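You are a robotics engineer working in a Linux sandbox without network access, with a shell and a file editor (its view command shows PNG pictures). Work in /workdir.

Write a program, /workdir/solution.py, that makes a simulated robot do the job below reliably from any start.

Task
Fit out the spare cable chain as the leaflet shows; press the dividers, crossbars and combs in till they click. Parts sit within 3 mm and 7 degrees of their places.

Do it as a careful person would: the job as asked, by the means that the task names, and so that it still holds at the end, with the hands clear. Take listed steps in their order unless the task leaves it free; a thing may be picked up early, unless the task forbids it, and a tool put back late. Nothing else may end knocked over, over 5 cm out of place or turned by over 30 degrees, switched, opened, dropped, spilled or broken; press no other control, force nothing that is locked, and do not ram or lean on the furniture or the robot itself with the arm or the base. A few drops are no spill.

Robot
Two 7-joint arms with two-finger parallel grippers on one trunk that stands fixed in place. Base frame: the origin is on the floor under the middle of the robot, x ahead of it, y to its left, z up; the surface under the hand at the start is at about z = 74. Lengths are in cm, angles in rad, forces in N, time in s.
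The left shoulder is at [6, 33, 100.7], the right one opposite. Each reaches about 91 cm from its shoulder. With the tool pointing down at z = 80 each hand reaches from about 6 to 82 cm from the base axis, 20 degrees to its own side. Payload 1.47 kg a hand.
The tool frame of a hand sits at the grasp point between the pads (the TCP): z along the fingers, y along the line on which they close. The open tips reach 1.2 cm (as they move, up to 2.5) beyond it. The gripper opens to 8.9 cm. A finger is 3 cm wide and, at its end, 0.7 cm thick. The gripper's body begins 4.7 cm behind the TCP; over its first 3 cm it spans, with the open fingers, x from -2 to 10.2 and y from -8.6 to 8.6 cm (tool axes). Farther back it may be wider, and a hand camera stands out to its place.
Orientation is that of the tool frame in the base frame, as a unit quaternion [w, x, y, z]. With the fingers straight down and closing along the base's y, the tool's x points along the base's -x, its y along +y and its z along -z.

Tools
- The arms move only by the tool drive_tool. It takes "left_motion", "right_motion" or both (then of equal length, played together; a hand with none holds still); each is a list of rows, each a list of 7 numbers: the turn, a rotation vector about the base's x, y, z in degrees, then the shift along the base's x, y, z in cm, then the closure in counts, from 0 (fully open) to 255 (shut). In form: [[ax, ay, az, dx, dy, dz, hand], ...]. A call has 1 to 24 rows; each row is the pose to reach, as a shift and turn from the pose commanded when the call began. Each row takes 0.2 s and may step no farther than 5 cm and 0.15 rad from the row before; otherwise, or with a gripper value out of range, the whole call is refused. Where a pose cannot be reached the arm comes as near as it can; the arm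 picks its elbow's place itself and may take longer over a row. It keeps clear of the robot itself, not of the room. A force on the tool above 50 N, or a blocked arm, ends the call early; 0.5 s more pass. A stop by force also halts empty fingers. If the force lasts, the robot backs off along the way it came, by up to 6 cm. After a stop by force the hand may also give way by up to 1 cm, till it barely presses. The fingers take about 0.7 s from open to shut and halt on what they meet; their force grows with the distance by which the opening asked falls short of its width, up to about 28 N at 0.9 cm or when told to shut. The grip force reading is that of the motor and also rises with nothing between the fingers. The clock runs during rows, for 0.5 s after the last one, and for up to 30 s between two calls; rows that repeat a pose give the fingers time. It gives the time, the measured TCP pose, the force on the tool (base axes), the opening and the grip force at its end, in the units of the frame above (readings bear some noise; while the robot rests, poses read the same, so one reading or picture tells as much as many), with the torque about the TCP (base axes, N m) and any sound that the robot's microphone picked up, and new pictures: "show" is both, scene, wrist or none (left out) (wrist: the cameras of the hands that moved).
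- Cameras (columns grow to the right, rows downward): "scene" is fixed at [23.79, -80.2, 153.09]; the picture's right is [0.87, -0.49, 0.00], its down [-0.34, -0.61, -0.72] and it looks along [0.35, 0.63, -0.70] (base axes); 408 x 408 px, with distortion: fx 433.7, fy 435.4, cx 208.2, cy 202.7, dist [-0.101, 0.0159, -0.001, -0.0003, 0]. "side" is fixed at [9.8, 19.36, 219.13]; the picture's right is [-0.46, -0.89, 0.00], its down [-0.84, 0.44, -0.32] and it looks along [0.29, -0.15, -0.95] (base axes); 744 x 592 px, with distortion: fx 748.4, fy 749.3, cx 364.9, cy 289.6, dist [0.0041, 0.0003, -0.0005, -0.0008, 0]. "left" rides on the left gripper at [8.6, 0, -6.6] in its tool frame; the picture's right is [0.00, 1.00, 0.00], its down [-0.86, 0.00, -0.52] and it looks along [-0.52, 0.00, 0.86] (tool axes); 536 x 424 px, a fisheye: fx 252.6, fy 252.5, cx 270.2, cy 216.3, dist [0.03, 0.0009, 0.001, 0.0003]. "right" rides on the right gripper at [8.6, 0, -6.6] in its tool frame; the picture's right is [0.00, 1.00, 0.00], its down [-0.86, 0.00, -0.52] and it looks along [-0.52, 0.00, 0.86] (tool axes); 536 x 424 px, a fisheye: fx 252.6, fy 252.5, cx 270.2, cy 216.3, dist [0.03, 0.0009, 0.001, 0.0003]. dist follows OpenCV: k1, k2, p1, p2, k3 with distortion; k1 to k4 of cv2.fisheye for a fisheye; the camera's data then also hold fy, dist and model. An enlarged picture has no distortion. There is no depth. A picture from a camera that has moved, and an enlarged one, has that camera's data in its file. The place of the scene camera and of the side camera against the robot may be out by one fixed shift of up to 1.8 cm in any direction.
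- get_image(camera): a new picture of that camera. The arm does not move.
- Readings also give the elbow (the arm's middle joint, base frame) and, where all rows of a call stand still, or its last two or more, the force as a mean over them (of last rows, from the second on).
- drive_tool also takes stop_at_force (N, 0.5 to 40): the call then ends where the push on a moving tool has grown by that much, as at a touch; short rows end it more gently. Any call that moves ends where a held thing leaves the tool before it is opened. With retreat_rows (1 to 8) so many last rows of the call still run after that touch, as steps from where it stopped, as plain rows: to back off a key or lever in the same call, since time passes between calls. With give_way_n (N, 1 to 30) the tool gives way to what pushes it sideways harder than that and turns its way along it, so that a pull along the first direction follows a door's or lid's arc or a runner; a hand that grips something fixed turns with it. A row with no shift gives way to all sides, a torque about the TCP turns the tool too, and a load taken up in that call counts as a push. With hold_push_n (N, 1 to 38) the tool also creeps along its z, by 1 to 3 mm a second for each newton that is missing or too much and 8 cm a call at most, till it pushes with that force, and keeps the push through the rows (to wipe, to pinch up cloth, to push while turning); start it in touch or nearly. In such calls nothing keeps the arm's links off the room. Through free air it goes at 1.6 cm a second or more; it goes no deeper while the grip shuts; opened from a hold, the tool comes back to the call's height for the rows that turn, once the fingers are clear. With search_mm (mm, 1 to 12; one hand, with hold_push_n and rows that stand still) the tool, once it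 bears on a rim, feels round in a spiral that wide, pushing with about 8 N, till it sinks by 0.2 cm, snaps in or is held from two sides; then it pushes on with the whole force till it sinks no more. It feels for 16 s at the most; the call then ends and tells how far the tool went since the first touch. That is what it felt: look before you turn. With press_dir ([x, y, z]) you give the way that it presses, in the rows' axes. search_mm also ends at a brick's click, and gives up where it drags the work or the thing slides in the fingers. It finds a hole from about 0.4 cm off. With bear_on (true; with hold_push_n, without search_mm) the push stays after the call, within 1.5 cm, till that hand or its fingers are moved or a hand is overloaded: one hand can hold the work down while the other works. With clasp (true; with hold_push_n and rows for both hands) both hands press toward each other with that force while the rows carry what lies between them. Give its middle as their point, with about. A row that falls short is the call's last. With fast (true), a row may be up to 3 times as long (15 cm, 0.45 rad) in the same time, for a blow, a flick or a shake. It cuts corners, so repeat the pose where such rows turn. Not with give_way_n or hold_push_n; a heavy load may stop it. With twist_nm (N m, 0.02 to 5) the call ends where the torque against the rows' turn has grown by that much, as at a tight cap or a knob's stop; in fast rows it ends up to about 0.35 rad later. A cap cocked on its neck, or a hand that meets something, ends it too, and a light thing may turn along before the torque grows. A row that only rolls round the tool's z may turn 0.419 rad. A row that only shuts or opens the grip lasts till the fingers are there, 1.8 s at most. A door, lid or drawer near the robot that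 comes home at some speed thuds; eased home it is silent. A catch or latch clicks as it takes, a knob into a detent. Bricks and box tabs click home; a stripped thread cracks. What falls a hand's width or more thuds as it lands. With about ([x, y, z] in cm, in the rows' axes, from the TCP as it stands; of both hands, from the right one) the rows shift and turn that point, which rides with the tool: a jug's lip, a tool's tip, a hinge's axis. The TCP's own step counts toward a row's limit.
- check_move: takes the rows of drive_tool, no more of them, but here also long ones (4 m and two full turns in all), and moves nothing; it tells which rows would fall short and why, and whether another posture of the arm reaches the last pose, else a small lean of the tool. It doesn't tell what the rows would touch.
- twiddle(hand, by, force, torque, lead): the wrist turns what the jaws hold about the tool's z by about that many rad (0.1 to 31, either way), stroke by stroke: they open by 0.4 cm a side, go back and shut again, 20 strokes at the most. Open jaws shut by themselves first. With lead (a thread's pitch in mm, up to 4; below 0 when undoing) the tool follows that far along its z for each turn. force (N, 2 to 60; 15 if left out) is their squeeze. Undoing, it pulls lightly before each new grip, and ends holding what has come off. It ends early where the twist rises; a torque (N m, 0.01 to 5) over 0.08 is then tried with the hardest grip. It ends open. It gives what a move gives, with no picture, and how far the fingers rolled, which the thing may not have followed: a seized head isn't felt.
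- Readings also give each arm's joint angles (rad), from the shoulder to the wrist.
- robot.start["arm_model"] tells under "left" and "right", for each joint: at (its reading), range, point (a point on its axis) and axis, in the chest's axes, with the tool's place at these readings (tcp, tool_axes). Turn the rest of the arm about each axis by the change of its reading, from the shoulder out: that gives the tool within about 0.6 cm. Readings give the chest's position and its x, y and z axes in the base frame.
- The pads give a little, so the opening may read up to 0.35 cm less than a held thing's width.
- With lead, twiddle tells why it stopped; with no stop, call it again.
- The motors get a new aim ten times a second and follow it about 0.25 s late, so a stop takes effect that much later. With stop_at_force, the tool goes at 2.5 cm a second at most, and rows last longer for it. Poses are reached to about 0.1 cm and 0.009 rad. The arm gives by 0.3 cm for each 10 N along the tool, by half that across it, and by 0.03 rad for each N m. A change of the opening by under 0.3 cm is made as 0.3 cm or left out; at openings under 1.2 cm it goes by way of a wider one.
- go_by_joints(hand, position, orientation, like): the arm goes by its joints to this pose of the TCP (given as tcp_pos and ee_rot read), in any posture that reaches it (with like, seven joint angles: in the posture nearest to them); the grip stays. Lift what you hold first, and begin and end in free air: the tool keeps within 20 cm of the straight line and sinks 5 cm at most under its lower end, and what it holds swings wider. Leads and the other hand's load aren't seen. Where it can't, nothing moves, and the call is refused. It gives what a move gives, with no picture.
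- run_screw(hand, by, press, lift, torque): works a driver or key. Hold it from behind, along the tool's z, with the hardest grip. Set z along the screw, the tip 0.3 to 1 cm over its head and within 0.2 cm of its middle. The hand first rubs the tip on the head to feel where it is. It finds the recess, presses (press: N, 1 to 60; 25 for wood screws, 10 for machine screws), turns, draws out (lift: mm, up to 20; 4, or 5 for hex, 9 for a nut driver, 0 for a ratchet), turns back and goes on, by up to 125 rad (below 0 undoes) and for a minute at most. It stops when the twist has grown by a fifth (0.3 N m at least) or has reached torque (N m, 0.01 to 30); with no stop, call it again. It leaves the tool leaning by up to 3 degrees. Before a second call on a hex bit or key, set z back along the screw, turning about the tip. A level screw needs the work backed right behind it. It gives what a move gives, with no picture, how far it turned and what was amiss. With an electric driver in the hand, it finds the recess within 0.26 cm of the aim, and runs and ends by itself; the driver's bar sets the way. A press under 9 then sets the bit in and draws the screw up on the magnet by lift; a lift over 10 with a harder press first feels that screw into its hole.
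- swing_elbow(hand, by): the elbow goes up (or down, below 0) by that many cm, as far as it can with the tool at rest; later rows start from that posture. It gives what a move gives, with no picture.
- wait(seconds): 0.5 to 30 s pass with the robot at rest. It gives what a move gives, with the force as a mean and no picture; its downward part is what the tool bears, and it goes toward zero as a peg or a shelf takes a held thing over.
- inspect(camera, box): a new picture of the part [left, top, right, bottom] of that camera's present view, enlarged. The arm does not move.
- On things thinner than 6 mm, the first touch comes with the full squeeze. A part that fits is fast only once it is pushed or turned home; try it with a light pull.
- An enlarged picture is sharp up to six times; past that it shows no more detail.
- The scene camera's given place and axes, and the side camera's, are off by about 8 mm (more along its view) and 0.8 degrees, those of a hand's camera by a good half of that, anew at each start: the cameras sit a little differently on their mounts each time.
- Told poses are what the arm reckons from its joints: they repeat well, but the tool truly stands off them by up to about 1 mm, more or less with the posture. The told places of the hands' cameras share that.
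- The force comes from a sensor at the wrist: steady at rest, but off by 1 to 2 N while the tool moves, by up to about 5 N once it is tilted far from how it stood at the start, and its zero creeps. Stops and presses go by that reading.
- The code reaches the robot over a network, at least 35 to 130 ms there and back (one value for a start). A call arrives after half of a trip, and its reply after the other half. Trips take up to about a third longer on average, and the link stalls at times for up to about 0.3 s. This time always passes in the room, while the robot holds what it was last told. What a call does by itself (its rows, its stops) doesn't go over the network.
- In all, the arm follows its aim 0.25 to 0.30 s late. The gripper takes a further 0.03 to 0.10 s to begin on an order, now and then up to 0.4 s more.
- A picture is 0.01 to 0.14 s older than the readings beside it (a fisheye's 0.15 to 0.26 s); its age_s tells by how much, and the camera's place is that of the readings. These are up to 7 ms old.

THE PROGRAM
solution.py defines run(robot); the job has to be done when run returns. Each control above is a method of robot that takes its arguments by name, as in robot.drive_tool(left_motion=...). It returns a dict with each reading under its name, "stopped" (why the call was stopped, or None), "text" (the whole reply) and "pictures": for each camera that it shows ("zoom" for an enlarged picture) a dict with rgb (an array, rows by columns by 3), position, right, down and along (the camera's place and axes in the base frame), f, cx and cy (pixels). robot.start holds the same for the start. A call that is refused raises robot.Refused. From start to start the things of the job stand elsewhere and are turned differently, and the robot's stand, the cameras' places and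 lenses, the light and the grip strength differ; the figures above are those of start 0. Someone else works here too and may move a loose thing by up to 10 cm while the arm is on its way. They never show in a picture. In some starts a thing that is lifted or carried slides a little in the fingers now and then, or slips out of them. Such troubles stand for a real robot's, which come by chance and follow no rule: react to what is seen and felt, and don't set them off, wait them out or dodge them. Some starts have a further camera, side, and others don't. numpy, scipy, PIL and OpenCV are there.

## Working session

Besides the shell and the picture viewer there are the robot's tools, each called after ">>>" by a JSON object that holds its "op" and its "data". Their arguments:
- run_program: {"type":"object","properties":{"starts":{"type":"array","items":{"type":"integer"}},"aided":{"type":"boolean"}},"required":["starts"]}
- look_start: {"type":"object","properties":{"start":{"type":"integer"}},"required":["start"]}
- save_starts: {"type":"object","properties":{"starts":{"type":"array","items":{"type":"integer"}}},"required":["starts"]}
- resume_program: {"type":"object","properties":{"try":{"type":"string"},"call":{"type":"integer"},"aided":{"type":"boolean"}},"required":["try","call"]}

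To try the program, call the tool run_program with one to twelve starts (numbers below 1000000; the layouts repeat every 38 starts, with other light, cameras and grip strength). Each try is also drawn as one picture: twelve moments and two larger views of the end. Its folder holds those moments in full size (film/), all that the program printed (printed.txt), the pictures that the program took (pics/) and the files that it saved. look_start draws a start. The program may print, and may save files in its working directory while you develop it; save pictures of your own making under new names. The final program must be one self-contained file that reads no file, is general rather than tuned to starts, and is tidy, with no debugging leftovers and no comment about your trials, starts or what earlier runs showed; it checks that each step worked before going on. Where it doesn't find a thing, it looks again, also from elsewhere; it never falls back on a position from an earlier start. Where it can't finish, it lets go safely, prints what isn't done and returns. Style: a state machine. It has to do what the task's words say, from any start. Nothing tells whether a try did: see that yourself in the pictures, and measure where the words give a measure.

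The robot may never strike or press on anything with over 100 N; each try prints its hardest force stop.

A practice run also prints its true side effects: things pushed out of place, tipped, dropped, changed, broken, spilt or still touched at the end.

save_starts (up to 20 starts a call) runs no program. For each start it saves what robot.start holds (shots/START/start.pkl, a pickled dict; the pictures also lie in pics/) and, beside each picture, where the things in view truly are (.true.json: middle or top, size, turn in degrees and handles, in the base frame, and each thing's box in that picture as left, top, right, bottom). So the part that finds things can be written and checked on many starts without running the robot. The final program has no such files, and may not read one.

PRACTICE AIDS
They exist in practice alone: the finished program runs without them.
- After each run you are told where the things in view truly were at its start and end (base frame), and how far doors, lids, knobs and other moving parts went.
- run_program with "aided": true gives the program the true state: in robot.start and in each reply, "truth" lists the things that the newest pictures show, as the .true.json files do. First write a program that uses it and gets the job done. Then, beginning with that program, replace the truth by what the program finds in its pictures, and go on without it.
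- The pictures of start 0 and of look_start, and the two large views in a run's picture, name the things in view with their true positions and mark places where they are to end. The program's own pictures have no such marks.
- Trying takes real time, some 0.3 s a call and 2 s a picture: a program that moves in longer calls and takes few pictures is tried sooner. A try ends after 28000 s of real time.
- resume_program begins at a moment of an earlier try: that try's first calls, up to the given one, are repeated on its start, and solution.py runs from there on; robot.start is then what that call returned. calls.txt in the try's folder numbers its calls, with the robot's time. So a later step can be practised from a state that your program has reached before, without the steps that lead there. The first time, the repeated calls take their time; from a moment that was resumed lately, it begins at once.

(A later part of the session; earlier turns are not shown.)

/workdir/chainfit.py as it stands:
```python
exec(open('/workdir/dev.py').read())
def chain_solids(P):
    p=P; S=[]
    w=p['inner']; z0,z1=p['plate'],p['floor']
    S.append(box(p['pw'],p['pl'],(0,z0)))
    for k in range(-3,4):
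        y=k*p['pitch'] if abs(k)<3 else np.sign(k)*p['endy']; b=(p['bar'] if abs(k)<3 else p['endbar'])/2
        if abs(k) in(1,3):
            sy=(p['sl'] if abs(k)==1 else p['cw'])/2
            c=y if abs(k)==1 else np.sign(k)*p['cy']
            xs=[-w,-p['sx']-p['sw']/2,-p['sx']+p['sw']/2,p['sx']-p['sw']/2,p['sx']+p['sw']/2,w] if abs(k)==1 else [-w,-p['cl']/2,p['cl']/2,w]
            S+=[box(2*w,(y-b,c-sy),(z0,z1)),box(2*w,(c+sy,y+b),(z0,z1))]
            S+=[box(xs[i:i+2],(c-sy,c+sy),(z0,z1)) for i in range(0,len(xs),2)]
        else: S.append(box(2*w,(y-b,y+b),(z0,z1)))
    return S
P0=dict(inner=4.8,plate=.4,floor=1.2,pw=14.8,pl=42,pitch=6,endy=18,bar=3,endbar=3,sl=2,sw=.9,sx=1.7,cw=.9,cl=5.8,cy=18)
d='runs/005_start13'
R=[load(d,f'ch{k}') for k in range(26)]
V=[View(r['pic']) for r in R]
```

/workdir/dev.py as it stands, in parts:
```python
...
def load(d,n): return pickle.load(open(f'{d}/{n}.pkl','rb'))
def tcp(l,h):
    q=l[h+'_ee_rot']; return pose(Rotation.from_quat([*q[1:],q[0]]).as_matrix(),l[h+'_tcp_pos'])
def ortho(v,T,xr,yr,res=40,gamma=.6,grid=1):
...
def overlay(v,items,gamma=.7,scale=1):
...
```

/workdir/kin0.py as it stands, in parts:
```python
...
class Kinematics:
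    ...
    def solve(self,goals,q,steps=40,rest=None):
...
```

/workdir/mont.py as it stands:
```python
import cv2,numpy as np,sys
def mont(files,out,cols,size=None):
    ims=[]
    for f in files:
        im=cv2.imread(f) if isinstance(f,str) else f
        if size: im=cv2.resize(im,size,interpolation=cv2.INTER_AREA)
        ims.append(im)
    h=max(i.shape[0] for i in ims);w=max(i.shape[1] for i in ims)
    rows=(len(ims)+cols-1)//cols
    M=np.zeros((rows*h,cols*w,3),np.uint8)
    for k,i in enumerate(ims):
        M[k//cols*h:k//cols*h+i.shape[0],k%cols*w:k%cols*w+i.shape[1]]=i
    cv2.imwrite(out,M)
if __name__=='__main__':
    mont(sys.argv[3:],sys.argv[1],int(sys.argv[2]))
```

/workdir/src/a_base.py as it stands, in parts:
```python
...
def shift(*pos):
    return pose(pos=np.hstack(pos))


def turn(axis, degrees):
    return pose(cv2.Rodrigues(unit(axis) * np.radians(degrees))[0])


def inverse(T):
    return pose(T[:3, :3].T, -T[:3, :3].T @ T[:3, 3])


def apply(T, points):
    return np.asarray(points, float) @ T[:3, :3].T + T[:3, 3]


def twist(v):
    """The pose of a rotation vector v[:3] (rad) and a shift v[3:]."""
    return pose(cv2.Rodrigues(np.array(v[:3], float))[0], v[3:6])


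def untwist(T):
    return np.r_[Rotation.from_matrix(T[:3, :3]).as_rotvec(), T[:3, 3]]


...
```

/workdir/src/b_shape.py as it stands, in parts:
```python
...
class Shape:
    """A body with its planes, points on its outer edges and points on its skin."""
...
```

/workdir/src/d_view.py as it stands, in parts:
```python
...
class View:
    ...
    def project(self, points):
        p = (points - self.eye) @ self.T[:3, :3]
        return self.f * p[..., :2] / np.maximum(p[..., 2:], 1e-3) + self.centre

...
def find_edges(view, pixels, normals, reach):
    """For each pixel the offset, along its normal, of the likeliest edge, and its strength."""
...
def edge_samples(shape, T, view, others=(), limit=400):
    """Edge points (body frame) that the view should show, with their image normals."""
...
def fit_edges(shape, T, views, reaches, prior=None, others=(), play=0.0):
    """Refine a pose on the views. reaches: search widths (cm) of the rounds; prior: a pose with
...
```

View /workdir/v/a.png

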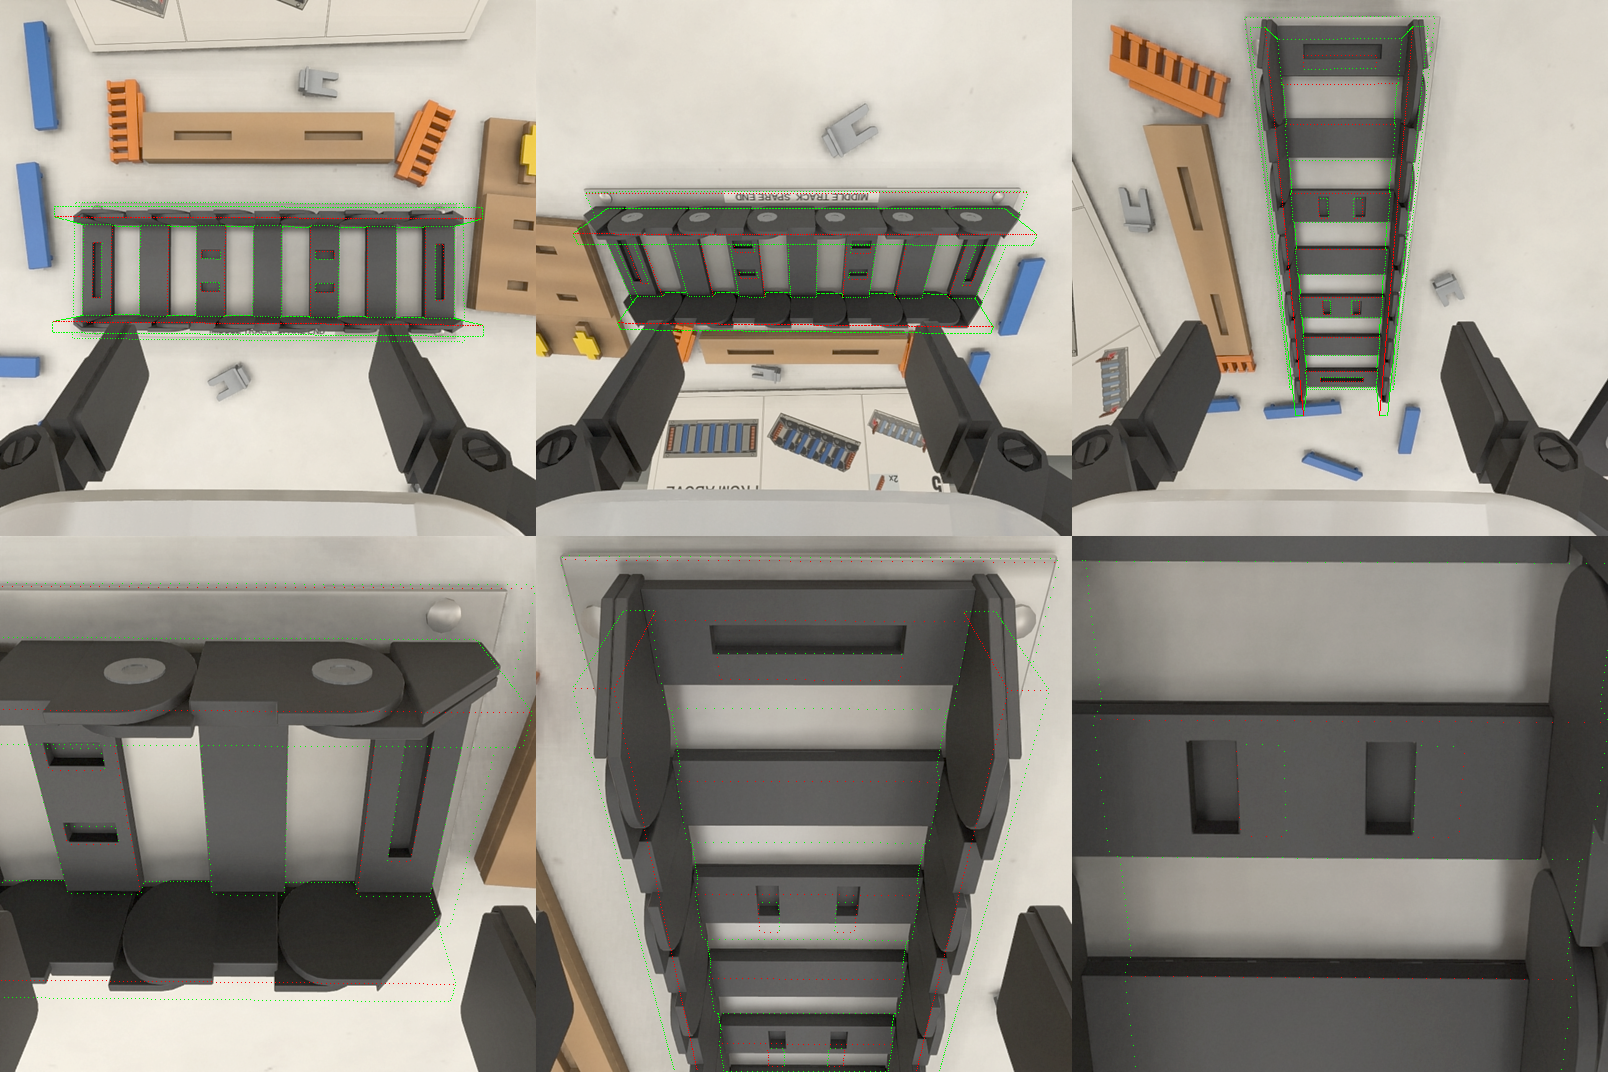

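```bash
cd /workdir; cat > ba.py <<'E'
exec(open('/workdir/dev.py').read())
def bind(solids,pts):
    C=np.vstack(solids); off=np.cumsum([0]+[len(s) for s in solids])
    I=np.array([(off[k]+i,off[k]+j) for k,s in enumerate(solids) for i,j in itertools.combinations(range(len(s)),2)])
    A=C[I[:,0]];B=C[I[:,1]];D=B-A;L=(D*D).sum(1)+1e-12
    t=((pts[:,None]-A)*D).sum(2)/L
    d=np.linalg.norm(pts[:,None]-A-np.clip(t,0,1)[...,None]*D,axis=2)+1e-5*np.sqrt(L)
    k=d.argmin(1); t=t[np.arange(len(k)),k]
    base=A[k]+t[:,None]*D[k]
    return I[k],t,pts-base
def bundle(make,P,free,V,hands,Tobj,C,reaches,spacing=.3,rounding=0.,others=lambda P,T:[],vs=(.0015,.06),objid=None,verbose=True,D=None,cprior=(.02,.8),keepf=None):
    # V views; pose of view = told @ C[hand] @ D[view]; Tobj list
    P=dict(P); C=dict(C); Tobj=list(Tobj); objid=objid or [0]*len(V); D=D or [np.eye(4) for v in V]; hs=sorted(C)
    for reach in reaches:
        sol=make(P); sh=Shape(sol,spacing,rounding,skin=5); data=[]
        for v,h,d,o in zip(V,hands,D,objid):
            v.T=v.told@C[h]@d; T=Tobj[o]
            pts,nr,ol=edge_samples(sh,T,v,others(P,T),500)
            if keepf is not None: k=keepf(pts); pts,nr,ol=pts[k],nr[k],ol[k]
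            px=v.project(apply(T,pts)); sc=v.f/np.median(np.linalg.norm(apply(T,pts)-v.eye,axis=1)); w=max(2,reach*sc)
            off,s=find_edges(v,px,nr,w)
            data.append((bind(sol,pts),nr,px+nr*off[:,None],s/(s+.25),w))
        nf=len(free); no=len(Tobj)
        def unpack(x):
            Q=dict(P); Q.update({k:P[k]+x[i] for i,k in enumerate(free)}); y=x[nf:].reshape(-1,6)
            return Q,[T@twist(y[i]) for i,T in enumerate(Tobj)],{h:C[h]@twist(y[no+i]) for i,h in enumerate(hs)},[d@twist(y[no+len(hs)+i]) for i,d in enumerate(D)]
        def res(x,raw=False):
            Q,Ts,Cs,Ds=unpack(x); K=np.vstack(make(Q)); r=[];rr=[]
            for v,h,d,o,((I,t,e),nr,tg,s,w) in zip(V,hands,Ds,objid,data):
                v.T=v.told@Cs[h]@d
                m=((tg-v.project(apply(Ts[o],K[I[:,0]]*(1-t[:,None])+K[I[:,1]]*t[:,None]+e)))*nr).sum(1); rr.append(np.median(np.abs(m)))
                m=m/(.3*w); r.append(s*m/np.sqrt(1+m*m)*.5)
                r.append(untwist(d)/np.repeat(vs,3))
            r+= [untwist(Cs[h])/np.repeat(cprior,3) for h in hs]+[x[:nf]/1.0]
            return rr if raw else np.concatenate(r)
        x=np.zeros(nf+6*(no+len(hs)+len(V)))
        for it in range(3):
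            r0=res(x); J=np.array([(res(x+1e-5*e)-r0)/1e-5 for e in np.eye(len(x))]).T
            H=J.T@J+1e-3*np.eye(len(x)); x=x-np.linalg.solve(H,J.T@r0)
        med=res(x,True); P,Tobj,C,D=unpack(x)
    for v,h,d in zip(V,hands,D): v.T=v.told@C[h]@d
    if verbose:
        sd=np.sqrt(np.diag(np.linalg.inv(H)))
        print({k:'%.3f(%.3f)'%(P[k],sd[i]) for i,k in enumerate(free)}); print('med',np.round(med,2))
        for T in Tobj: print('obj',untwist(T))
        for h in hs: print(h,untwist(C[h]))
    return P,Tobj,C,D
E
sed -i 's#exec(open(./workdir/dev.py.).read())#exec(open("/workdir/ba.py").read())#' chainfit.py
cat > t.py <<'E'
exec(open('/workdir/chainfit.py').read())
walls=Shape([box((s*4.81,s*5.6),36,(.4,5.3)) for s in(-1,1)])
fing=Shape([box(3.2,(s*4.3,s*7),(-5,1.4)) for s in(-1,1)],5)
for v,r in zip(V,R): v.blockers=[(fing,tcp(r['last'],r['cam']))]
H=[r['cam'] for r in R]
oth=lambda P,T:[(walls,T)]
k=[0,1,2,3,4,5,13,14,15,16,17,18]
C={h:np.eye(4) for h in HANDS}
P,T,C,D=bundle(chain_solids,P0,[],[V[i] for i in k],[H[i] for i in k],[shift(57,0,74)],C,[.7,.5,.3],others=oth)
P,T,C,D=bundle(chain_solids,P,list(P),[V[i] for i in k],[H[i] for i in k],T,C,[.4,.3,.2],others=oth,D=D)
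P,T,C,D=bundle(chain_solids,P,list(P),V,H,T,C,[.25,.15,.1,.05],others=oth)
pickle.dump((P,T,C,D),open('chain13.pkl','wb'))
for v,r,dd in zip(V,R,D):
    Tt=tcp(r['last'],r['cam'])
    print(r['cam'],'D world',v.T[:3,3]-(v.told@C[r['cam']])[:3,3],np.degrees(untwist(dd)[:3]),'cam-tcp',v.told[:3,3]-apply(Tt,[8.7,0,-6.6]))
E
time python3 t.py
```

```text
{}
med [0.43 0.37 0.35 0.83 0.48 0.49 0.57 0.66 0.66 0.92 0.71 0.86]
obj [-0.003  0.001 -0.003 56.873 -0.01  74.43 ]
left [ 0.003  0.002  0.003 -0.048  0.32  -0.287]
right [ 0.005 -0.007 -0.     0.364  0.485 -0.317]
{'inner': '4.749(0.066)', 'plate': '0.541(0.106)', 'floor': '1.287(0.109)', 'pw': '14.522(0.193)', 'pl': '41.524(0.550)', 'pitch': '5.960(0.080)', 'endy': '17.713(0.236)', 'bar': '3.066(0.043)', 'endbar': '3.053(0.053)', 'sl': '2.028(0.059)', 'sw': '0.985(0.038)', 'sx': '1.722(0.029)', 'cw': '0.881(0.041)', 'cl': '5.825(0.129)', 'cy': '17.801(0.237)'}
med [0.32 0.19 0.19 0.62 0.34 0.54 0.51 0.55 0.58 0.6  0.41 0.51]
obj [-0.004 -0.002  0.    56.858 -0.012 74.398]
left [ 0.006  0.004 -0.003 -0.114  0.439  0.   ]
right [ 0.003 -0.002 -0.003  0.226  0.452  0.052]
{'inner': '4.758(0.010)', 'plate': '0.541(0.032)', 'floor': '1.258(0.030)', 'pw': '14.574(0.028)', 'pl': '41.553(0.064)', 'pitch': '5.984(0.009)', 'endy': '17.753(0.027)', 'bar': '3.073(0.010)', 'endbar': '2.999(0.017)', 'sl': '2.024(0.031)', 'sw': '0.992(0.020)', 'sx': '1.738(0.011)', 'cw': '0.878(0.024)', 'cl': '5.827(0.082)', 'cy': '17.810(0.029)'}
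med [0.24 0.17 0.19 0.49 0.22 0.43 0.63 0.73 0.55 0.59 0.48 0.63 0.6  0.49 0.19 0.38 0.56 0.48 0.54 0.46 0.59 0.79 0.56 0.54 0.54 0.66]
obj [-0.007 -0.001  0.002 56.845 -0.017 74.369]
left [ 0.006  0.005 -0.005 -0.143  0.427 -0.018]
right [ 0.003  0.    -0.004  0.185  0.439 -0.022]
right D world [0.054 0.001 0.004] [ 0.062  0.012 -0.014] cam-tcp [ 0.05  -0.053 -0.045]
right D world [-0.04   0.054 -0.005] [-0.069 -0.033 -0.001] cam-tcp [ 0.066 -0.04   0.026]
right D world [ 0.027 -0.012 -0.007] [0.015 0.03  0.028] cam-tcp [ 0.072 -0.097  0.01 ]
right D world [-0.044 -0.016 -0.002] [ 0.04  -0.016 -0.01 ] cam-tcp [ 0.149 -0.063  0.017]
right D world [0.    0.032 0.043] [-0.076 -0.009  0.017] cam-tcp [0.122 0.006 0.056]
right D world [-0.005 -0.023 -0.022] [ 0.014 -0.007  0.007] cam-tcp [ 0.118 -0.113 -0.014]
right D world [0.001 0.009 0.031] [-0.002 -0.005  0.016] cam-tcp [ 0.08  -0.047 -0.015]
right D world [-0.012  0.007  0.005] [-0.008 -0.016 -0.   ] cam-tcp [ 0.081 -0.06   0.037]
right D world [ 0.023 -0.017  0.012] [-0.017 -0.013  0.002] cam-tcp [ 0.149 -0.051  0.032]
right D world [-0.004  0.005  0.016] [-0.008  0.014 -0.019] cam-tcp [ 0.131 -0.029  0.041]
right D world [-0.006  0.    -0.043] [ 0.027 -0.004 -0.01 ] cam-tcp [ 0.105 -0.118  0.017]
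right D world [ 0.015 -0.053  0.009] [ 0.006  0.042 -0.024] cam-tcp [ 0.049 -0.08  -0.021]
right D world [ 0.008  0.021 -0.007] [0.016 0.005 0.005] cam-tcp [ 0.154 -0.132 -0.024]
left D world [-0.025 -0.016 -0.024] [-0.033  0.024 -0.   ] cam-tcp [ 0.045 -0.046 -0.015]
left D world [0.02  0.04  0.007] [-0.004 -0.052  0.003] cam-tcp [ 0.089 -0.048  0.017]
left D world [ 0.009 -0.041 -0.022] [-0.018  0.059  0.008] cam-tcp [ 0.065 -0.048  0.021]
left D world [-0.024 -0.012 -0.008] [ 0.026 -0.032 -0.008] cam-tcp [ 0.169 -0.05   0.047]
left D world [ 0.001 -0.     0.025] [-0.019 -0.003  0.002] cam-tcp [ 0.166 -0.117  0.073]
left D world [ 0.032  0.014 -0.034] [ 0.015 -0.023 -0.049] cam-tcp [0.109 0.014 0.027]
left D world [-0.026 -0.032  0.075] [-0.027  0.036  0.012] cam-tcp [ 0.076 -0.013  0.022]
left D world [-0.003  0.034 -0.008] [ 0.005 -0.033 -0.004] cam-tcp [ 0.061 -0.046  0.047]
left D world [-0.025  0.031  0.01 ] [0.007 0.03  0.007] cam-tcp [ 0.179 -0.03   0.062]
left D world [ 0.016 -0.001  0.013] [0.003 0.011 0.011] cam-tcp [ 0.136 -0.094  0.082]
left D world [ 0.003  0.018 -0.023] [ 0.005 -0.009  0.005] cam-tcp [0.112 0.027 0.071]
left D world [-0.002  0.004 -0.018] [ 0.004 -0.001  0.019] cam-tcp [ 0.06  -0.079  0.027]
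left D world [ 0.007 -0.045 -0.024] [ 0.039 -0.005 -0.006] cam-tcp [0.136 0.032 0.036]
real	0m17.638s
user	0m21.701s
sys	0m0.519s
```

```bash
cd /workdir; cat > t.py <<'E'
exec(open('/workdir/chainfit.py').read())
P,T,C,D=pickle.load(open('chain13.pkl','rb'))
for v,r,dd in zip(V,R,D): v.T=v.told@C[r['cam']]@dd
sh=Shape(chain_solids(P),.1)
mont([overlay(V[k],[(sh,T[0])],scale=1.8,gamma=.5) for k in (7,9,12,21)],'v/a.png',2)
E
time python3 t.py
```

```text
real	0m0.953s
user	0m1.144s
sys	0m0.265s
```

View /workdir/v/a.png

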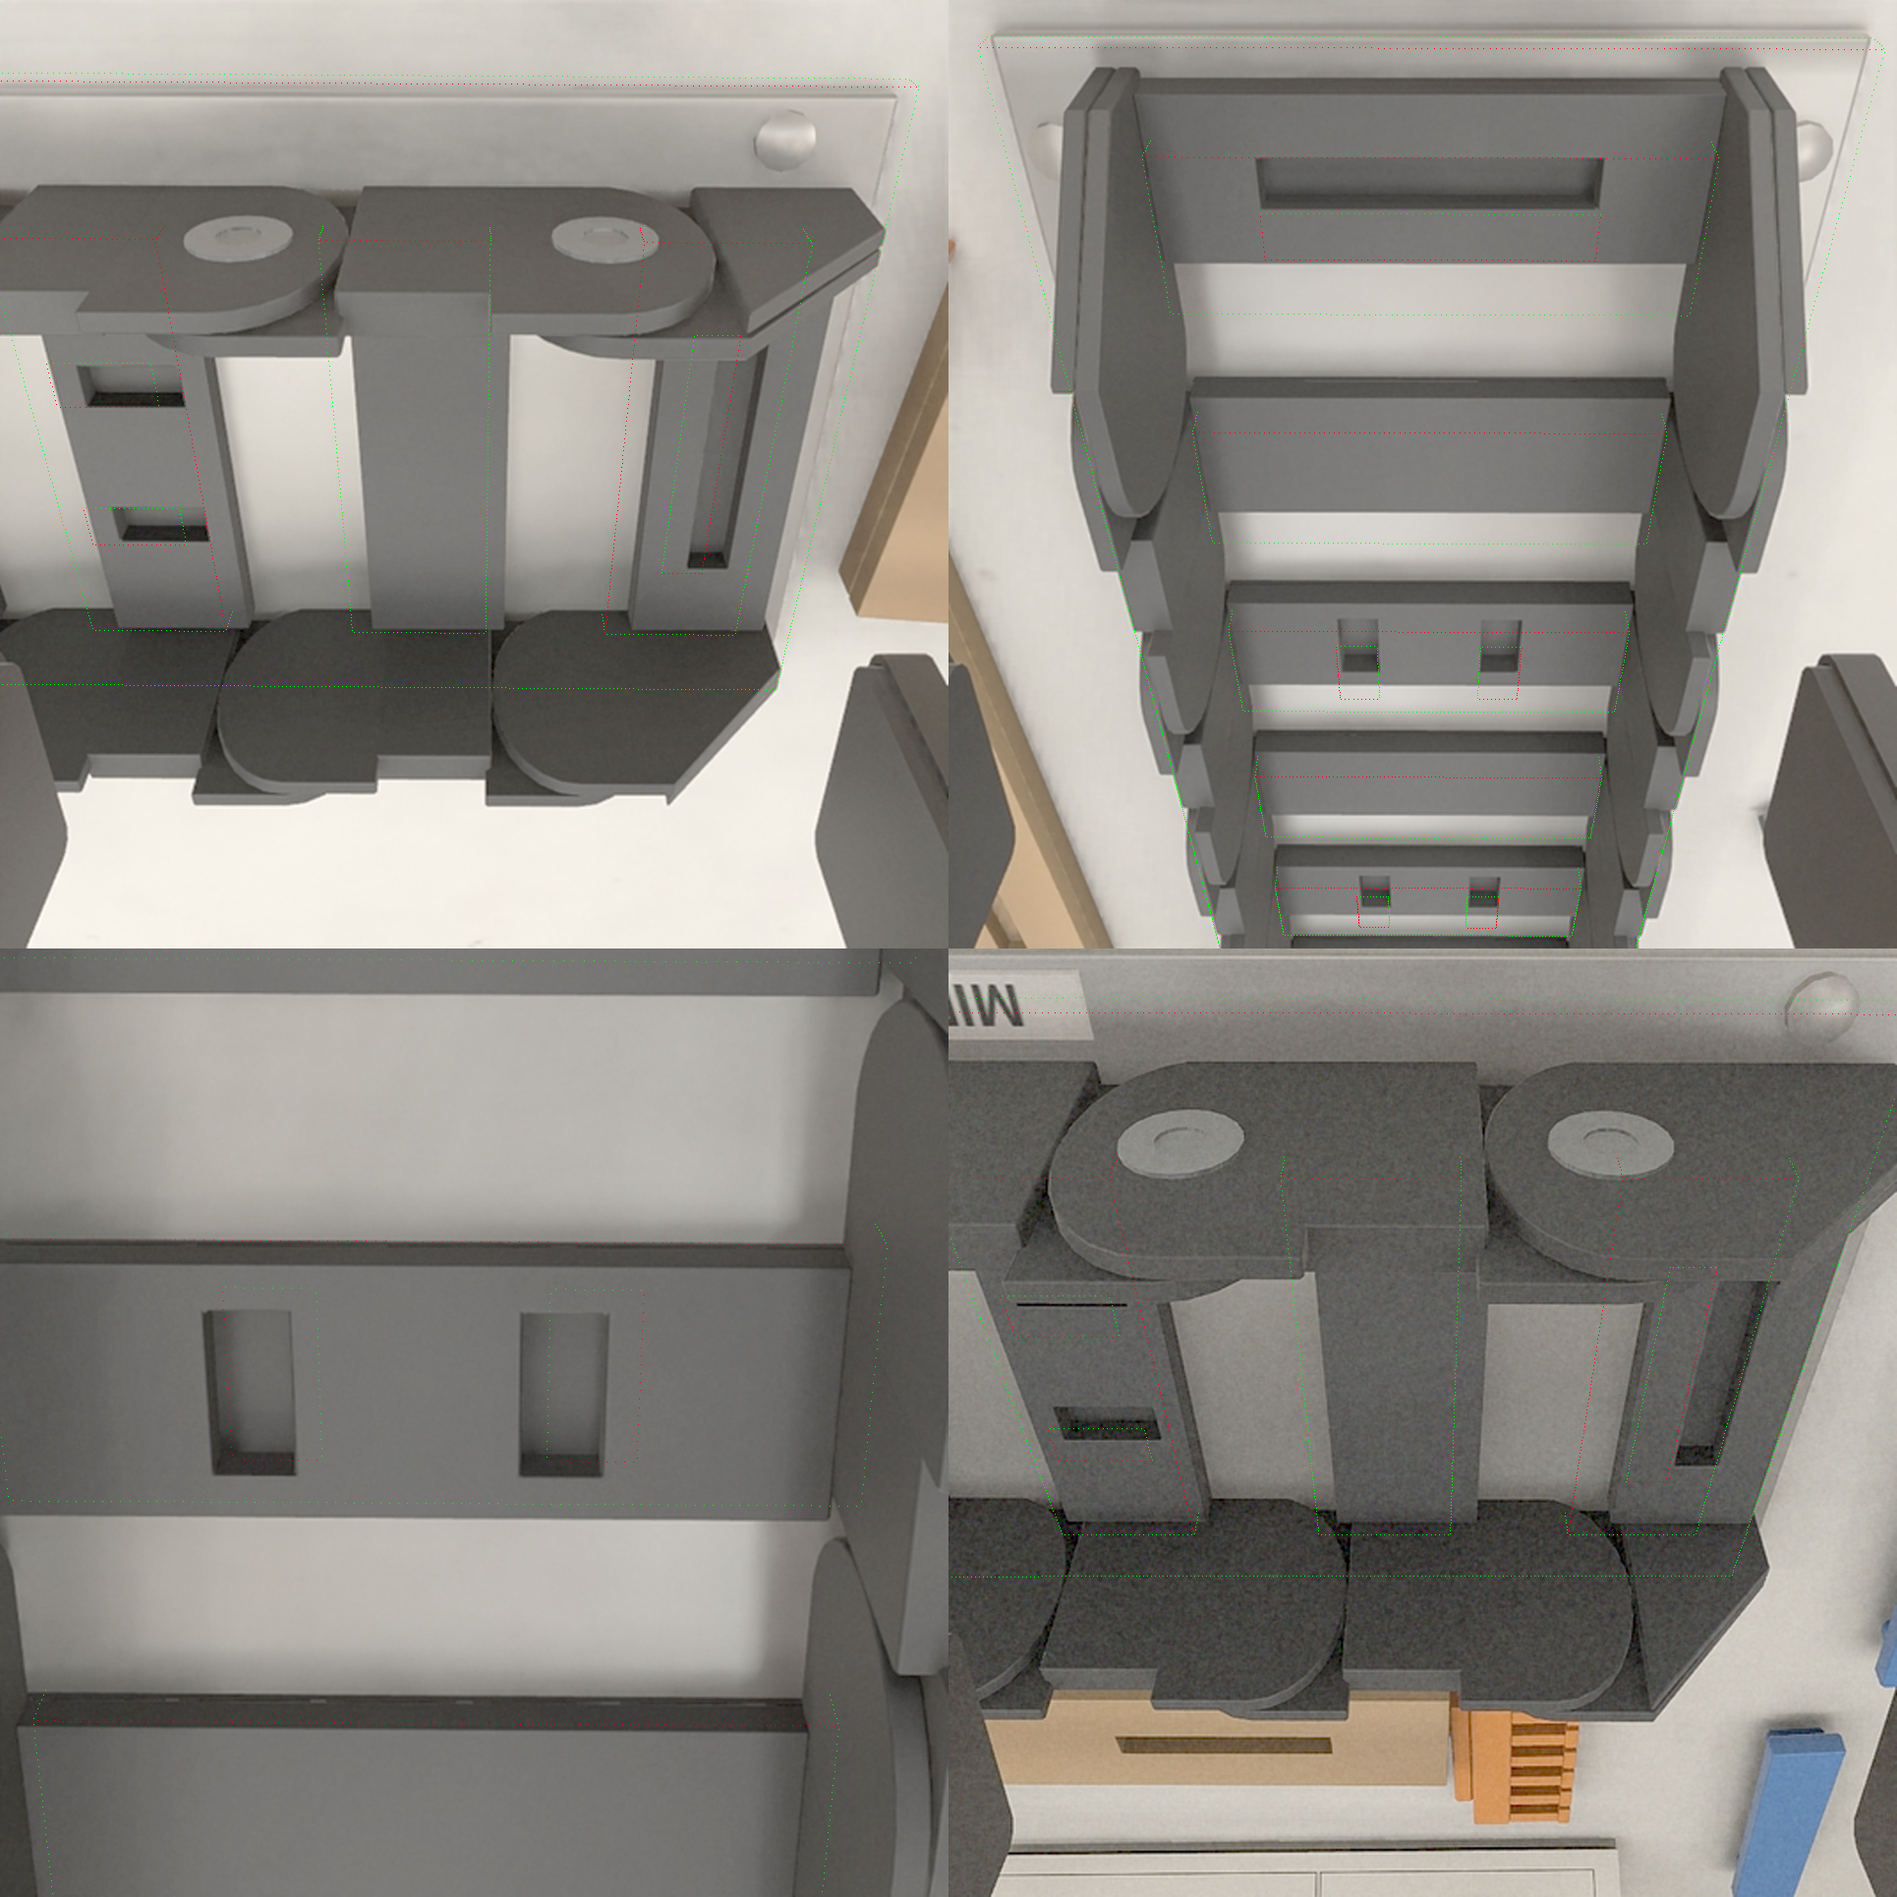

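```bash
cd /workdir; cat > t.py <<'E'
exec(open('/workdir/chainfit.py').read())
walls=Shape([box((s*4.81,s*5.6),36,(.4,5.2)) for s in(-1,1)])
fing=Shape([box(3.2,(s*4.3,s*7),(-5,1.4)) for s in(-1,1)],5)
for v,r in zip(V,R): v.blockers=[(fing,tcp(r['last'],r['cam']))]
P0.update(plate=.3)
sh=Shape(chain_solids(P0)[1:],.3)
rng=np.random.default_rng(0); out=[]
for k,v in enumerate(V):
    fs=[]
    for i in range(14):
        T=shift(57,0,74)@twist(rng.normal(size=6)*[.005,.005,.005,.4,.4,.3])
        fs.append(fit_edges(sh,T,[v],[.6,.4,.3,.2,.1,.1],others=[(walls,T)],prior=(shift(57,0,74),[.01]*3+[.6]*3)))
    f=max(fs,key=lambda f:f.score); out.append((f.T,f.information))
    print(k,untwist(f.T),round(f.score,2),sum(g.score>f.score-.03 for g in fs))
pickle.dump(out,open('pv.pkl','wb'))
E
time python3 t.py
```

```text
0 [-0.005 -0.001 -0.003 57.121  0.178 74.483] 0.86 2
1 [-0.01  -0.    -0.001 57.312 -0.119 74.377] 0.88 6
2 [ 0.002 -0.002 -0.002 56.998  0.327 74.366] 0.87 3
3 [ 0.003  0.002 -0.001 56.651 -0.467 74.211] 0.81 6
4 [-0.005  0.001 -0.    57.064 -0.678 74.223] 0.89 2
5 [-0.003 -0.003 -0.    56.376  0.261 74.158] 0.81 1
6 [-0.009 -0.003 -0.002 57.104 -0.228 74.121] 0.76 5
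7 [-0.007 -0.005  0.001 57.067 -0.268 73.92 ] 0.74 5
8 [ 0.002  0.004 -0.001 56.319 -0.973 73.99 ] 0.81 1
9 [ 0.001  0.003  0.001 57.029 -0.894 73.872] 0.67 2
10 [-0.001 -0.005 -0.    56.355 -0.279 73.996] 0.73 3
11 [ 0.006 -0.003 -0.002 57.048  0.018 73.923] 0.67 3
12 [ 0.001 -0.003 -0.002 56.36  -0.149 73.839] 0.83 5
13 [ 0.002  0.    -0.001 57.014  0.363 74.356] 0.58 3
14 [ 0.012 -0.    -0.006 57.057 -0.29  75.237] 0.69 1
15 [-0.011  0.     0.001 57.059  0.257 75.226] 0.69 1
16 [-0.003 -0.    -0.002 57.011 -0.329 74.296] 0.59 3
17 [-0.014  0.001 -0.004 56.704  0.199 74.412] 0.62 2
18 [ 0.01   0.    -0.001 56.634  0.008 74.498] 0.59 2
19 [ 0.007 -0.    -0.002 56.9    0.426 75.377] 0.76 3
20 [ 0.002 -0.001 -0.004 57.605  0.383 75.006] 0.72 2
21 [ 0.005  0.001 -0.001 56.287  0.526 74.789] 0.73 1
22 [-0.008  0.001 -0.002 56.289  0.157 73.922] 0.57 3
23 [ 0.015  0.001 -0.002 56.482 -0.395 74.715] 0.76 1
24 [-0.001  0.001 -0.001 56.634  0.03  74.662] 0.76 5
25 [ 0.006  0.001 -0.002 56.537 -0.533 74.893] 0.81 1
real	0m9.427s
user	0m9.559s
sys	0m0.184s
```

```bash
cd /workdir; cat > t.py <<'E'
exec(open('/workdir/chainfit.py').read())
walls=Shape([box((s*4.81,s*5.6),36,(.4,5.2)) for s in(-1,1)])
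fing=Shape([box(3.2,(s*4.3,s*7),(-5,1.4)) for s in(-1,1)],5)
for v,r in zip(V,R): v.blockers=[(fing,tcp(r['last'],r['cam']))]
H=[r['cam'] for r in R]
out=pickle.load(open('pv.pkl','rb'))
def res(x):
    T=shift(57,0,74)@twist(x[:6]); r=[]
    for v,h,(F,_) in zip(V,H,out):
        c=twist(x[6:12] if h=='left' else x[12:])
        r.append(untwist(inverse(T)@v.told@c@inverse(v.told)@F)/[.005,.005,.003,.1,.1,.15])
    return np.concatenate(r)
s=least_squares(res,np.zeros(18),loss='cauchy'); print(s.x.reshape(3,6))
T=[shift(57,0,74)@twist(s.x[:6])]; C={'left':twist(s.x[6:12]),'right':twist(s.x[12:])}
oth=lambda P,T:[(walls,T)]
P0.update(plate=.3,pw=14.2,pl=41.4)
P,T,C,D=bundle(chain_solids,P0,list(P0),V,H,T,C,[.3,.25,.2,.15,.1,.05],others=oth)
pickle.dump((P,T,C,D),open('chain13.pkl','wb'))
for v,r,dd in zip(V,R,D):
    Tt=tcp(r['last'],r['cam'])
    print(r['cam'],'D world',v.T[:3,3]-(v.told@C[r['cam']])[:3,3],np.degrees(untwist(dd)[:3]),'cam-tcp',v.told[:3,3]-apply(Tt,[8.65,0,-6.6]))
sh=Shape(chain_solids(P),.1)
mont([overlay(V[k],[(sh,T[0])],scale=1.3,gamma=.5) for k in (7,9,12,21)],'v/a.png',2)
E
time python3 t.py
```

```text
[[-0.001  0.    -0.001 -0.282 -0.186  0.212]
 [ 0.001  0.001 -0.001  0.067  0.222  0.402]
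 [-0.002 -0.003 -0.001  0.43   0.356  0.105]]
{'inner': '4.827(0.010)', 'plate': '0.005(0.018)', 'floor': '0.833(0.020)', 'pw': '14.433(0.028)', 'pl': '41.536(0.061)', 'pitch': '6.061(0.009)', 'endy': '18.289(0.027)', 'bar': '3.138(0.007)', 'endbar': '3.109(0.017)', 'sl': '2.061(0.016)', 'sw': '0.982(0.008)', 'sx': '1.750(0.005)', 'cw': '0.919(0.022)', 'cl': '5.932(0.034)', 'cy': '18.284(0.028)'}
med [0.27 0.16 0.18 0.18 0.26 0.26 0.54 0.47 0.32 0.56 0.55 0.27 0.59 0.47 0.28 0.59 0.74 0.54 0.67 0.65 0.65 0.79 0.78 0.63 0.64 0.41]
obj [ 0.    -0.003  0.    56.677 -0.195 74.553]
left [ 0.004 -0.    -0.004  0.075  0.312  0.336]
right [-0.003 -0.005 -0.003  0.487  0.327 -0.215]
right D world [ 0.008 -0.037 -0.022] [0.011 0.014 0.004] cam-tcp [ 0.093 -0.053 -0.02 ]
right D world [-0.01  -0.019 -0.031] [ 0.008  0.023 -0.019] cam-tcp [ 0.108 -0.064  0.04 ]
right D world [-0.013 -0.011 -0.032] [-0.005  0.007 -0.019] cam-tcp [ 0.114 -0.073  0.023]
right D world [ 0.067 -0.013 -0.043] [-0.024 -0.017  0.01 ] cam-tcp [ 0.099 -0.063  0.013]
right D world [-0.008 -0.004  0.004] [-0.019  0.016 -0.009] cam-tcp [ 0.122 -0.044  0.056]
right D world [ 0.002 -0.033 -0.032] [-0.017  0.001  0.012] cam-tcp [ 0.118 -0.064 -0.005]
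right D world [ 0.018 -0.062 -0.034] [0.009 0.058 0.02 ] cam-tcp [ 0.123 -0.047  0.01 ]
right D world [ 0.009 -0.016  0.017] [-0.005  0.001  0.009] cam-tcp [ 0.131 -0.06   0.033]
right D world [ 0.02  -0.016  0.019] [-0.016 -0.031  0.013] cam-tcp [ 0.1   -0.051  0.02 ]
right D world [0.003 0.031 0.025] [-0.018  0.003 -0.013] cam-tcp [ 0.131 -0.079  0.033]
right D world [-0.011 -0.01   0.025] [-0.002  0.008 -0.012] cam-tcp [ 0.105 -0.068  0.018]
right D world [0.038 0.073 0.114] [ 0.038 -0.059 -0.01 ] cam-tcp [ 0.092 -0.08   0.005]
right D world [-0.031  0.102  0.044] [ 0.04  -0.026  0.013] cam-tcp [ 0.153 -0.082 -0.019]
left D world [-0.036 -0.066  0.008] [-0.045  0.08   0.007] cam-tcp [ 0.088 -0.046  0.01 ]
left D world [-0.067  0.035  0.027] [-0.092  0.011 -0.004] cam-tcp [ 0.131 -0.072  0.031]
left D world [ 0.011 -0.003 -0.012] [ 0.019  0.005 -0.004] cam-tcp [ 0.107 -0.023  0.035]
left D world [-0.018 -0.031 -0.01 ] [ 0.025 -0.042 -0.007] cam-tcp [ 0.119 -0.05   0.043]
left D world [-0.022 -0.015 -0.01 ] [ 0.001 -0.018 -0.006] cam-tcp [ 0.165 -0.067  0.074]
left D world [ 0.04   0.001 -0.003] [ 0.007 -0.041 -0.014] cam-tcp [ 0.109 -0.035  0.036]
left D world [-0.018  0.062 -0.005] [-0.014 -0.057  0.014] cam-tcp [ 0.119 -0.014  0.048]
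left D world [0.029 0.081 0.016] [ 0.021 -0.063 -0.005] cam-tcp [ 0.111 -0.045  0.043]
left D world [-0.011  0.039  0.003] [ 0.005  0.034 -0.002] cam-tcp [ 0.13 -0.03  0.05]
left D world [ 0.014  0.039 -0.04 ] [0.045 0.017 0.002] cam-tcp [ 0.136 -0.044  0.074]
left D world [-0.006  0.052  0.036] [-0.049  0.002  0.004] cam-tcp [ 0.112 -0.023  0.072]
left D world [-0.01  -0.103  0.022] [-0.013  0.076  0.017] cam-tcp [ 0.103 -0.08   0.053]
left D world [ 0.004 -0.074 -0.086] [ 0.091 -0.003 -0.002] cam-tcp [ 0.137 -0.018  0.041]
real	0m16.775s
user	0m21.664s
sys	0m0.296s
```

View /workdir/v/a.png

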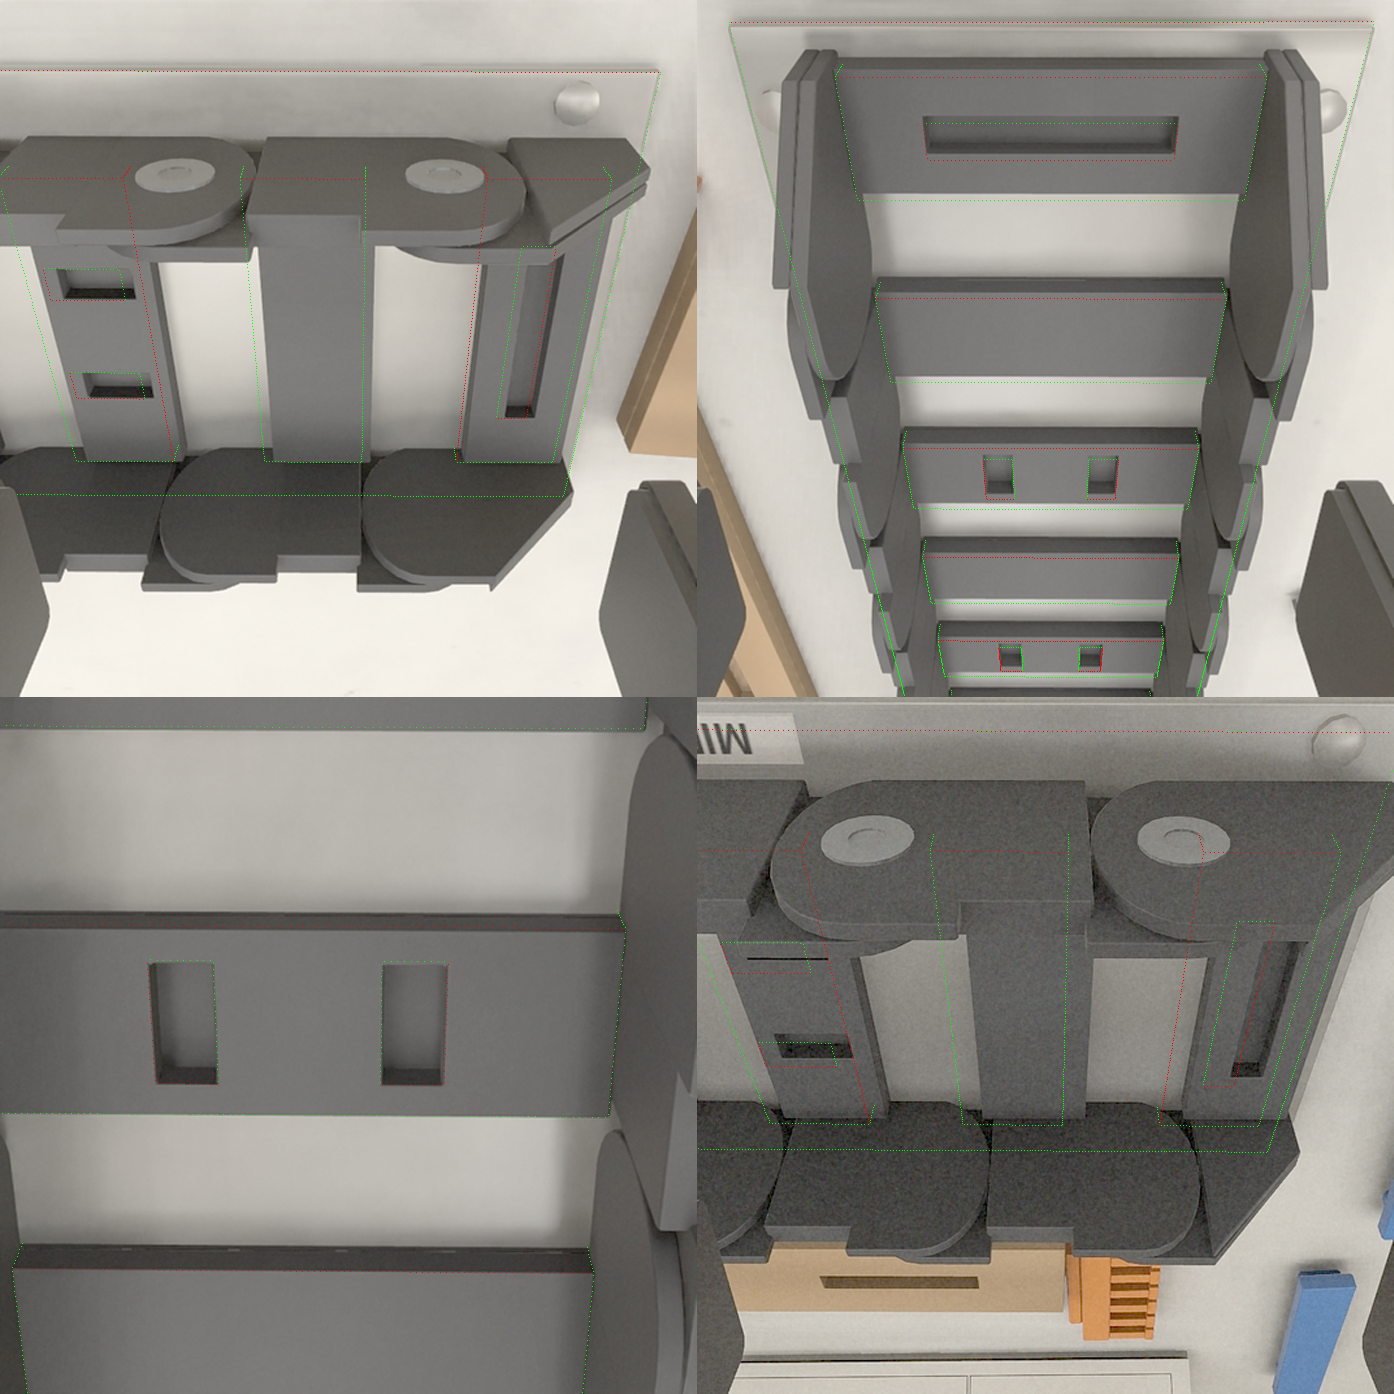

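```bash
cd /workdir; cat > t.py <<'E'
exec(open('/workdir/chainfit.py').read())
walls=Shape([box((s*4.9,s*5.7),37,(.4,5.2)) for s in(-1,1)])
fing=Shape([box(3.2,(s*4.3,s*7),(-5,1.4)) for s in(-1,1)],5)
for v,r in zip(V,R): v.blockers=[(fing,tcp(r['last'],r['cam']))]
H=[r['cam'] for r in R]
P0=dict(inner=4.9,plate=.3,floor=1.2,pw=14.6,pl=42.2,pitch=6.2,endy=18.6,bar=3.2,endbar=3.2,sl=2.1,sw=1,sx=1.8,cw=1,cl=6.1,cy=18.6)
sh=Shape(chain_solids(P0)[1:],.3)
rng=np.random.default_rng(0); out=[]
for k,v in enumerate(V):
    fs=[]
    for i in range(14):
        T=shift(57,0,74)@twist(rng.normal(size=6)*[.005,.005,.005,.4,.4,.3])
        fs.append(fit_edges(sh,T,[v],[.6,.4,.3,.2,.1,.1],others=[(walls,T)],prior=(shift(57,0,74),[.01]*3+[.6]*3)))
    f=max(fs,key=lambda f:f.score); out.append((f.T,f.information))
    print(k,untwist(f.T),round(f.score,2),sum(g.score>f.score-.03 for g in fs))
def res(x):
    T=shift(57,0,74)@twist(x[:6]); r=[]
    for v,h,(F,_) in zip(V,H,out):
        c=twist(x[6:12] if h=='left' else x[12:18]); M=inverse(v.told)@F; M[:3,3]*=1+x[18]
        r.append(untwist(inverse(T)@v.told@c@M)/[.005,.005,.003,.1,.1,.15])
    return np.concatenate(r)
s=least_squares(res,np.zeros(19),loss='cauchy'); print(s.x[:18].reshape(3,6),s.x[18])
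T=[shift(57,0,74)@twist(s.x[:6])]; C={'left':twist(s.x[6:12]),'right':twist(s.x[12:])}
oth=lambda P,T:[(walls,T)]
P,T,C,D=bundle(chain_solids,P0,list(P0),V,H,T,C,[.3,.25,.2,.15,.1,.05],others=oth)
pickle.dump((P,T,C,D),open('chain13.pkl','wb'))
print(np.array([v.T[:3,3]-(v.told@C[r['cam']])[:3,3] for v,r in zip(V,R)]).T)
E
time python3 t.py
```

```text
0 [-0.006 -0.001 -0.003 57.071  0.19  73.389] 0.86 1
1 [-0.007  0.001 -0.002 57.046  0.029 73.343] 0.86 3
2 [ 0.001  0.    -0.002 56.697  0.206 73.279] 0.87 1
3 [ 0.005 -0.    -0.    57.257 -0.493 73.333] 0.85 2
4 [-0.009  0.     0.    57.02  -0.188 73.342] 0.88 1
5 [-0.005 -0.002  0.    56.415 -0.097 73.968] 0.75 1
6 [-0.003 -0.002 -0.003 57.064  0.221 73.464] 0.67 11
7 [-0.004 -0.001 -0.002 56.66   0.18  73.353] 0.64 4
8 [ 0.003 -0.001  0.001 56.818 -0.545 73.456] 0.65 2
9 [-0.001  0.003  0.002 57.042 -0.062 73.345] 0.62 8
10 [-0.008 -0.003 -0.002 56.374 -0.27  73.121] 0.7 3
11 [-0.003 -0.    -0.003 57.026  0.231 73.358] 0.86 6
12 [-0.001 -0.003 -0.002 56.348 -0.162 73.348] 0.75 3
13 [ 0.003  0.001 -0.002 56.885  0.006 74.616] 0.81 9
14 [-0.002  0.002 -0.001 56.912 -0.251 74.538] 0.88 6
15 [ 0.003  0.001 -0.003 56.952  0.219 74.531] 0.9 8
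16 [-0.    -0.001 -0.002 56.531 -0.013 74.405] 0.78 4
17 [-0.001  0.    -0.003 56.587  0.546 74.51 ] 0.91 1
18 [ 0.     0.    -0.003 56.547 -0.512 74.536] 0.9 1
19 [ 0.013  0.002 -0.002 56.86  -0.005 74.544] 0.76 5
20 [ 0.006  0.004 -0.004 57.159 -0.061 74.336] 0.74 2
21 [ 0.006 -0.001 -0.001 55.857  0.089 74.212] 0.69 4
22 [-0.017 -0.    -0.    56.432  0.227 74.065] 0.67 2
23 [ 0.009  0.002 -0.001 56.513 -0.566 74.256] 0.71 1
24 [ 0.003  0.002 -0.001 56.883 -0.074 74.625] 0.93 4
25 [ 0.008 -0.001 -0.003 56.521 -0.535 74.426] 0.73 3
[[-0.001  0.     0.004 -0.362 -0.099 -0.038]
 [ 0.002  0.003 -0.006 -0.09   0.315  0.495]
 [-0.001 -0.001 -0.006  0.372  0.335 -0.71 ]] 0.005869154721130929
{'inner': '4.976(0.012)', 'plate': '0.013(0.015)', 'floor': '0.816(0.016)', 'pw': '14.774(0.025)', 'pl': '42.032(0.056)', 'pitch': '6.221(0.008)', 'endy': '18.764(0.024)', 'bar': '3.200(0.005)', 'endbar': '3.188(0.007)', 'sl': '2.091(0.010)', 'sw': '1.015(0.006)', 'sx': '1.804(0.004)', 'cw': '0.976(0.007)', 'cl': '6.126(0.021)', 'cy': '18.765(0.024)'}
med [0.19 0.11 0.12 0.14 0.2  0.19 0.22 0.16 0.18 0.25 0.13 0.12 0.21 0.15 0.1  0.11 0.19 0.18 0.14 0.21 0.21 0.17 0.15 0.1  0.15 0.19]
obj [-0.001  0.     0.004 56.634 -0.088 74.289]
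left [ 0.004  0.004 -0.006 -0.132  0.373  0.556]
right [-0.004 -0.003 -0.007  0.449  0.226 -0.738]
[[-0.041 -0.034 -0.033 -0.005 -0.036 -0.011 -0.016 -0.019  0.024  0.005  0.03  -0.034 -0.015 -0.001  0.027  0.024 -0.034  0.031  0.051 -0.014 -0.05   0.091 -0.001  0.039 -0.003  0.026]
 [ 0.022  0.036  0.047  0.05   0.022  0.062 -0.013  0.011  0.03   0.013  0.048  0.022  0.082 -0.049 -0.014 -0.054 -0.042 -0.025 -0.033 -0.04  -0.002 -0.047 -0.026 -0.019 -0.025 -0.053]
 [ 0.025  0.014  0.012 -0.     0.026  0.036 -0.023 -0.022 -0.031 -0.024 -0.011 -0.034  0.     0.057  0.032  0.033  0.035  0.029  0.059 -0.042 -0.039 -0.046 -0.047 -0.009 -0.035  0.008]]
real	0m24.849s
user	0m29.345s
sys	0m0.264s
```

```bash
cd /workdir; cat > t.py <<'E'
exec(open('/workdir/chainfit.py').read())
P,T,C,D=pickle.load(open('chain13.pkl','rb'))
for v,r,dd in zip(V,R,D): v.T=v.told@C[r['cam']]@dd
T=T[0]@shift(0,0,-.3)
F=lambda x:T@shift(x,0,0)@turn(Z,90)@turn(X,90)
a=ortho(V[7],F(5.8),(-22,-5),(0,6.5),55,.45)
b=ortho(V[7],F(-5.0),(-22,-5),(0,6.5),55,.45)
c=ortho(V[20],F(5.8),(5,22),(0,6.5),55,.45)
e=ortho(V[20],F(-5.0),(5,22),(0,6.5),55,.45)
f=ortho(V[6],T@shift(0,0,4.9)@turn(Z,90),(-22,-5),(0,6.5),55,.45)
g=ortho(V[6],T@shift(0,0,5.5)@turn(Z,90),(-22,-5),(0,6.5),55,.45)
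mont([a,c,b,e,f,g],'v/a.png',2)
E
time python3 t.py
```

```text
real	0m0.697s
user	0m0.694s
sys	0m0.194s
```

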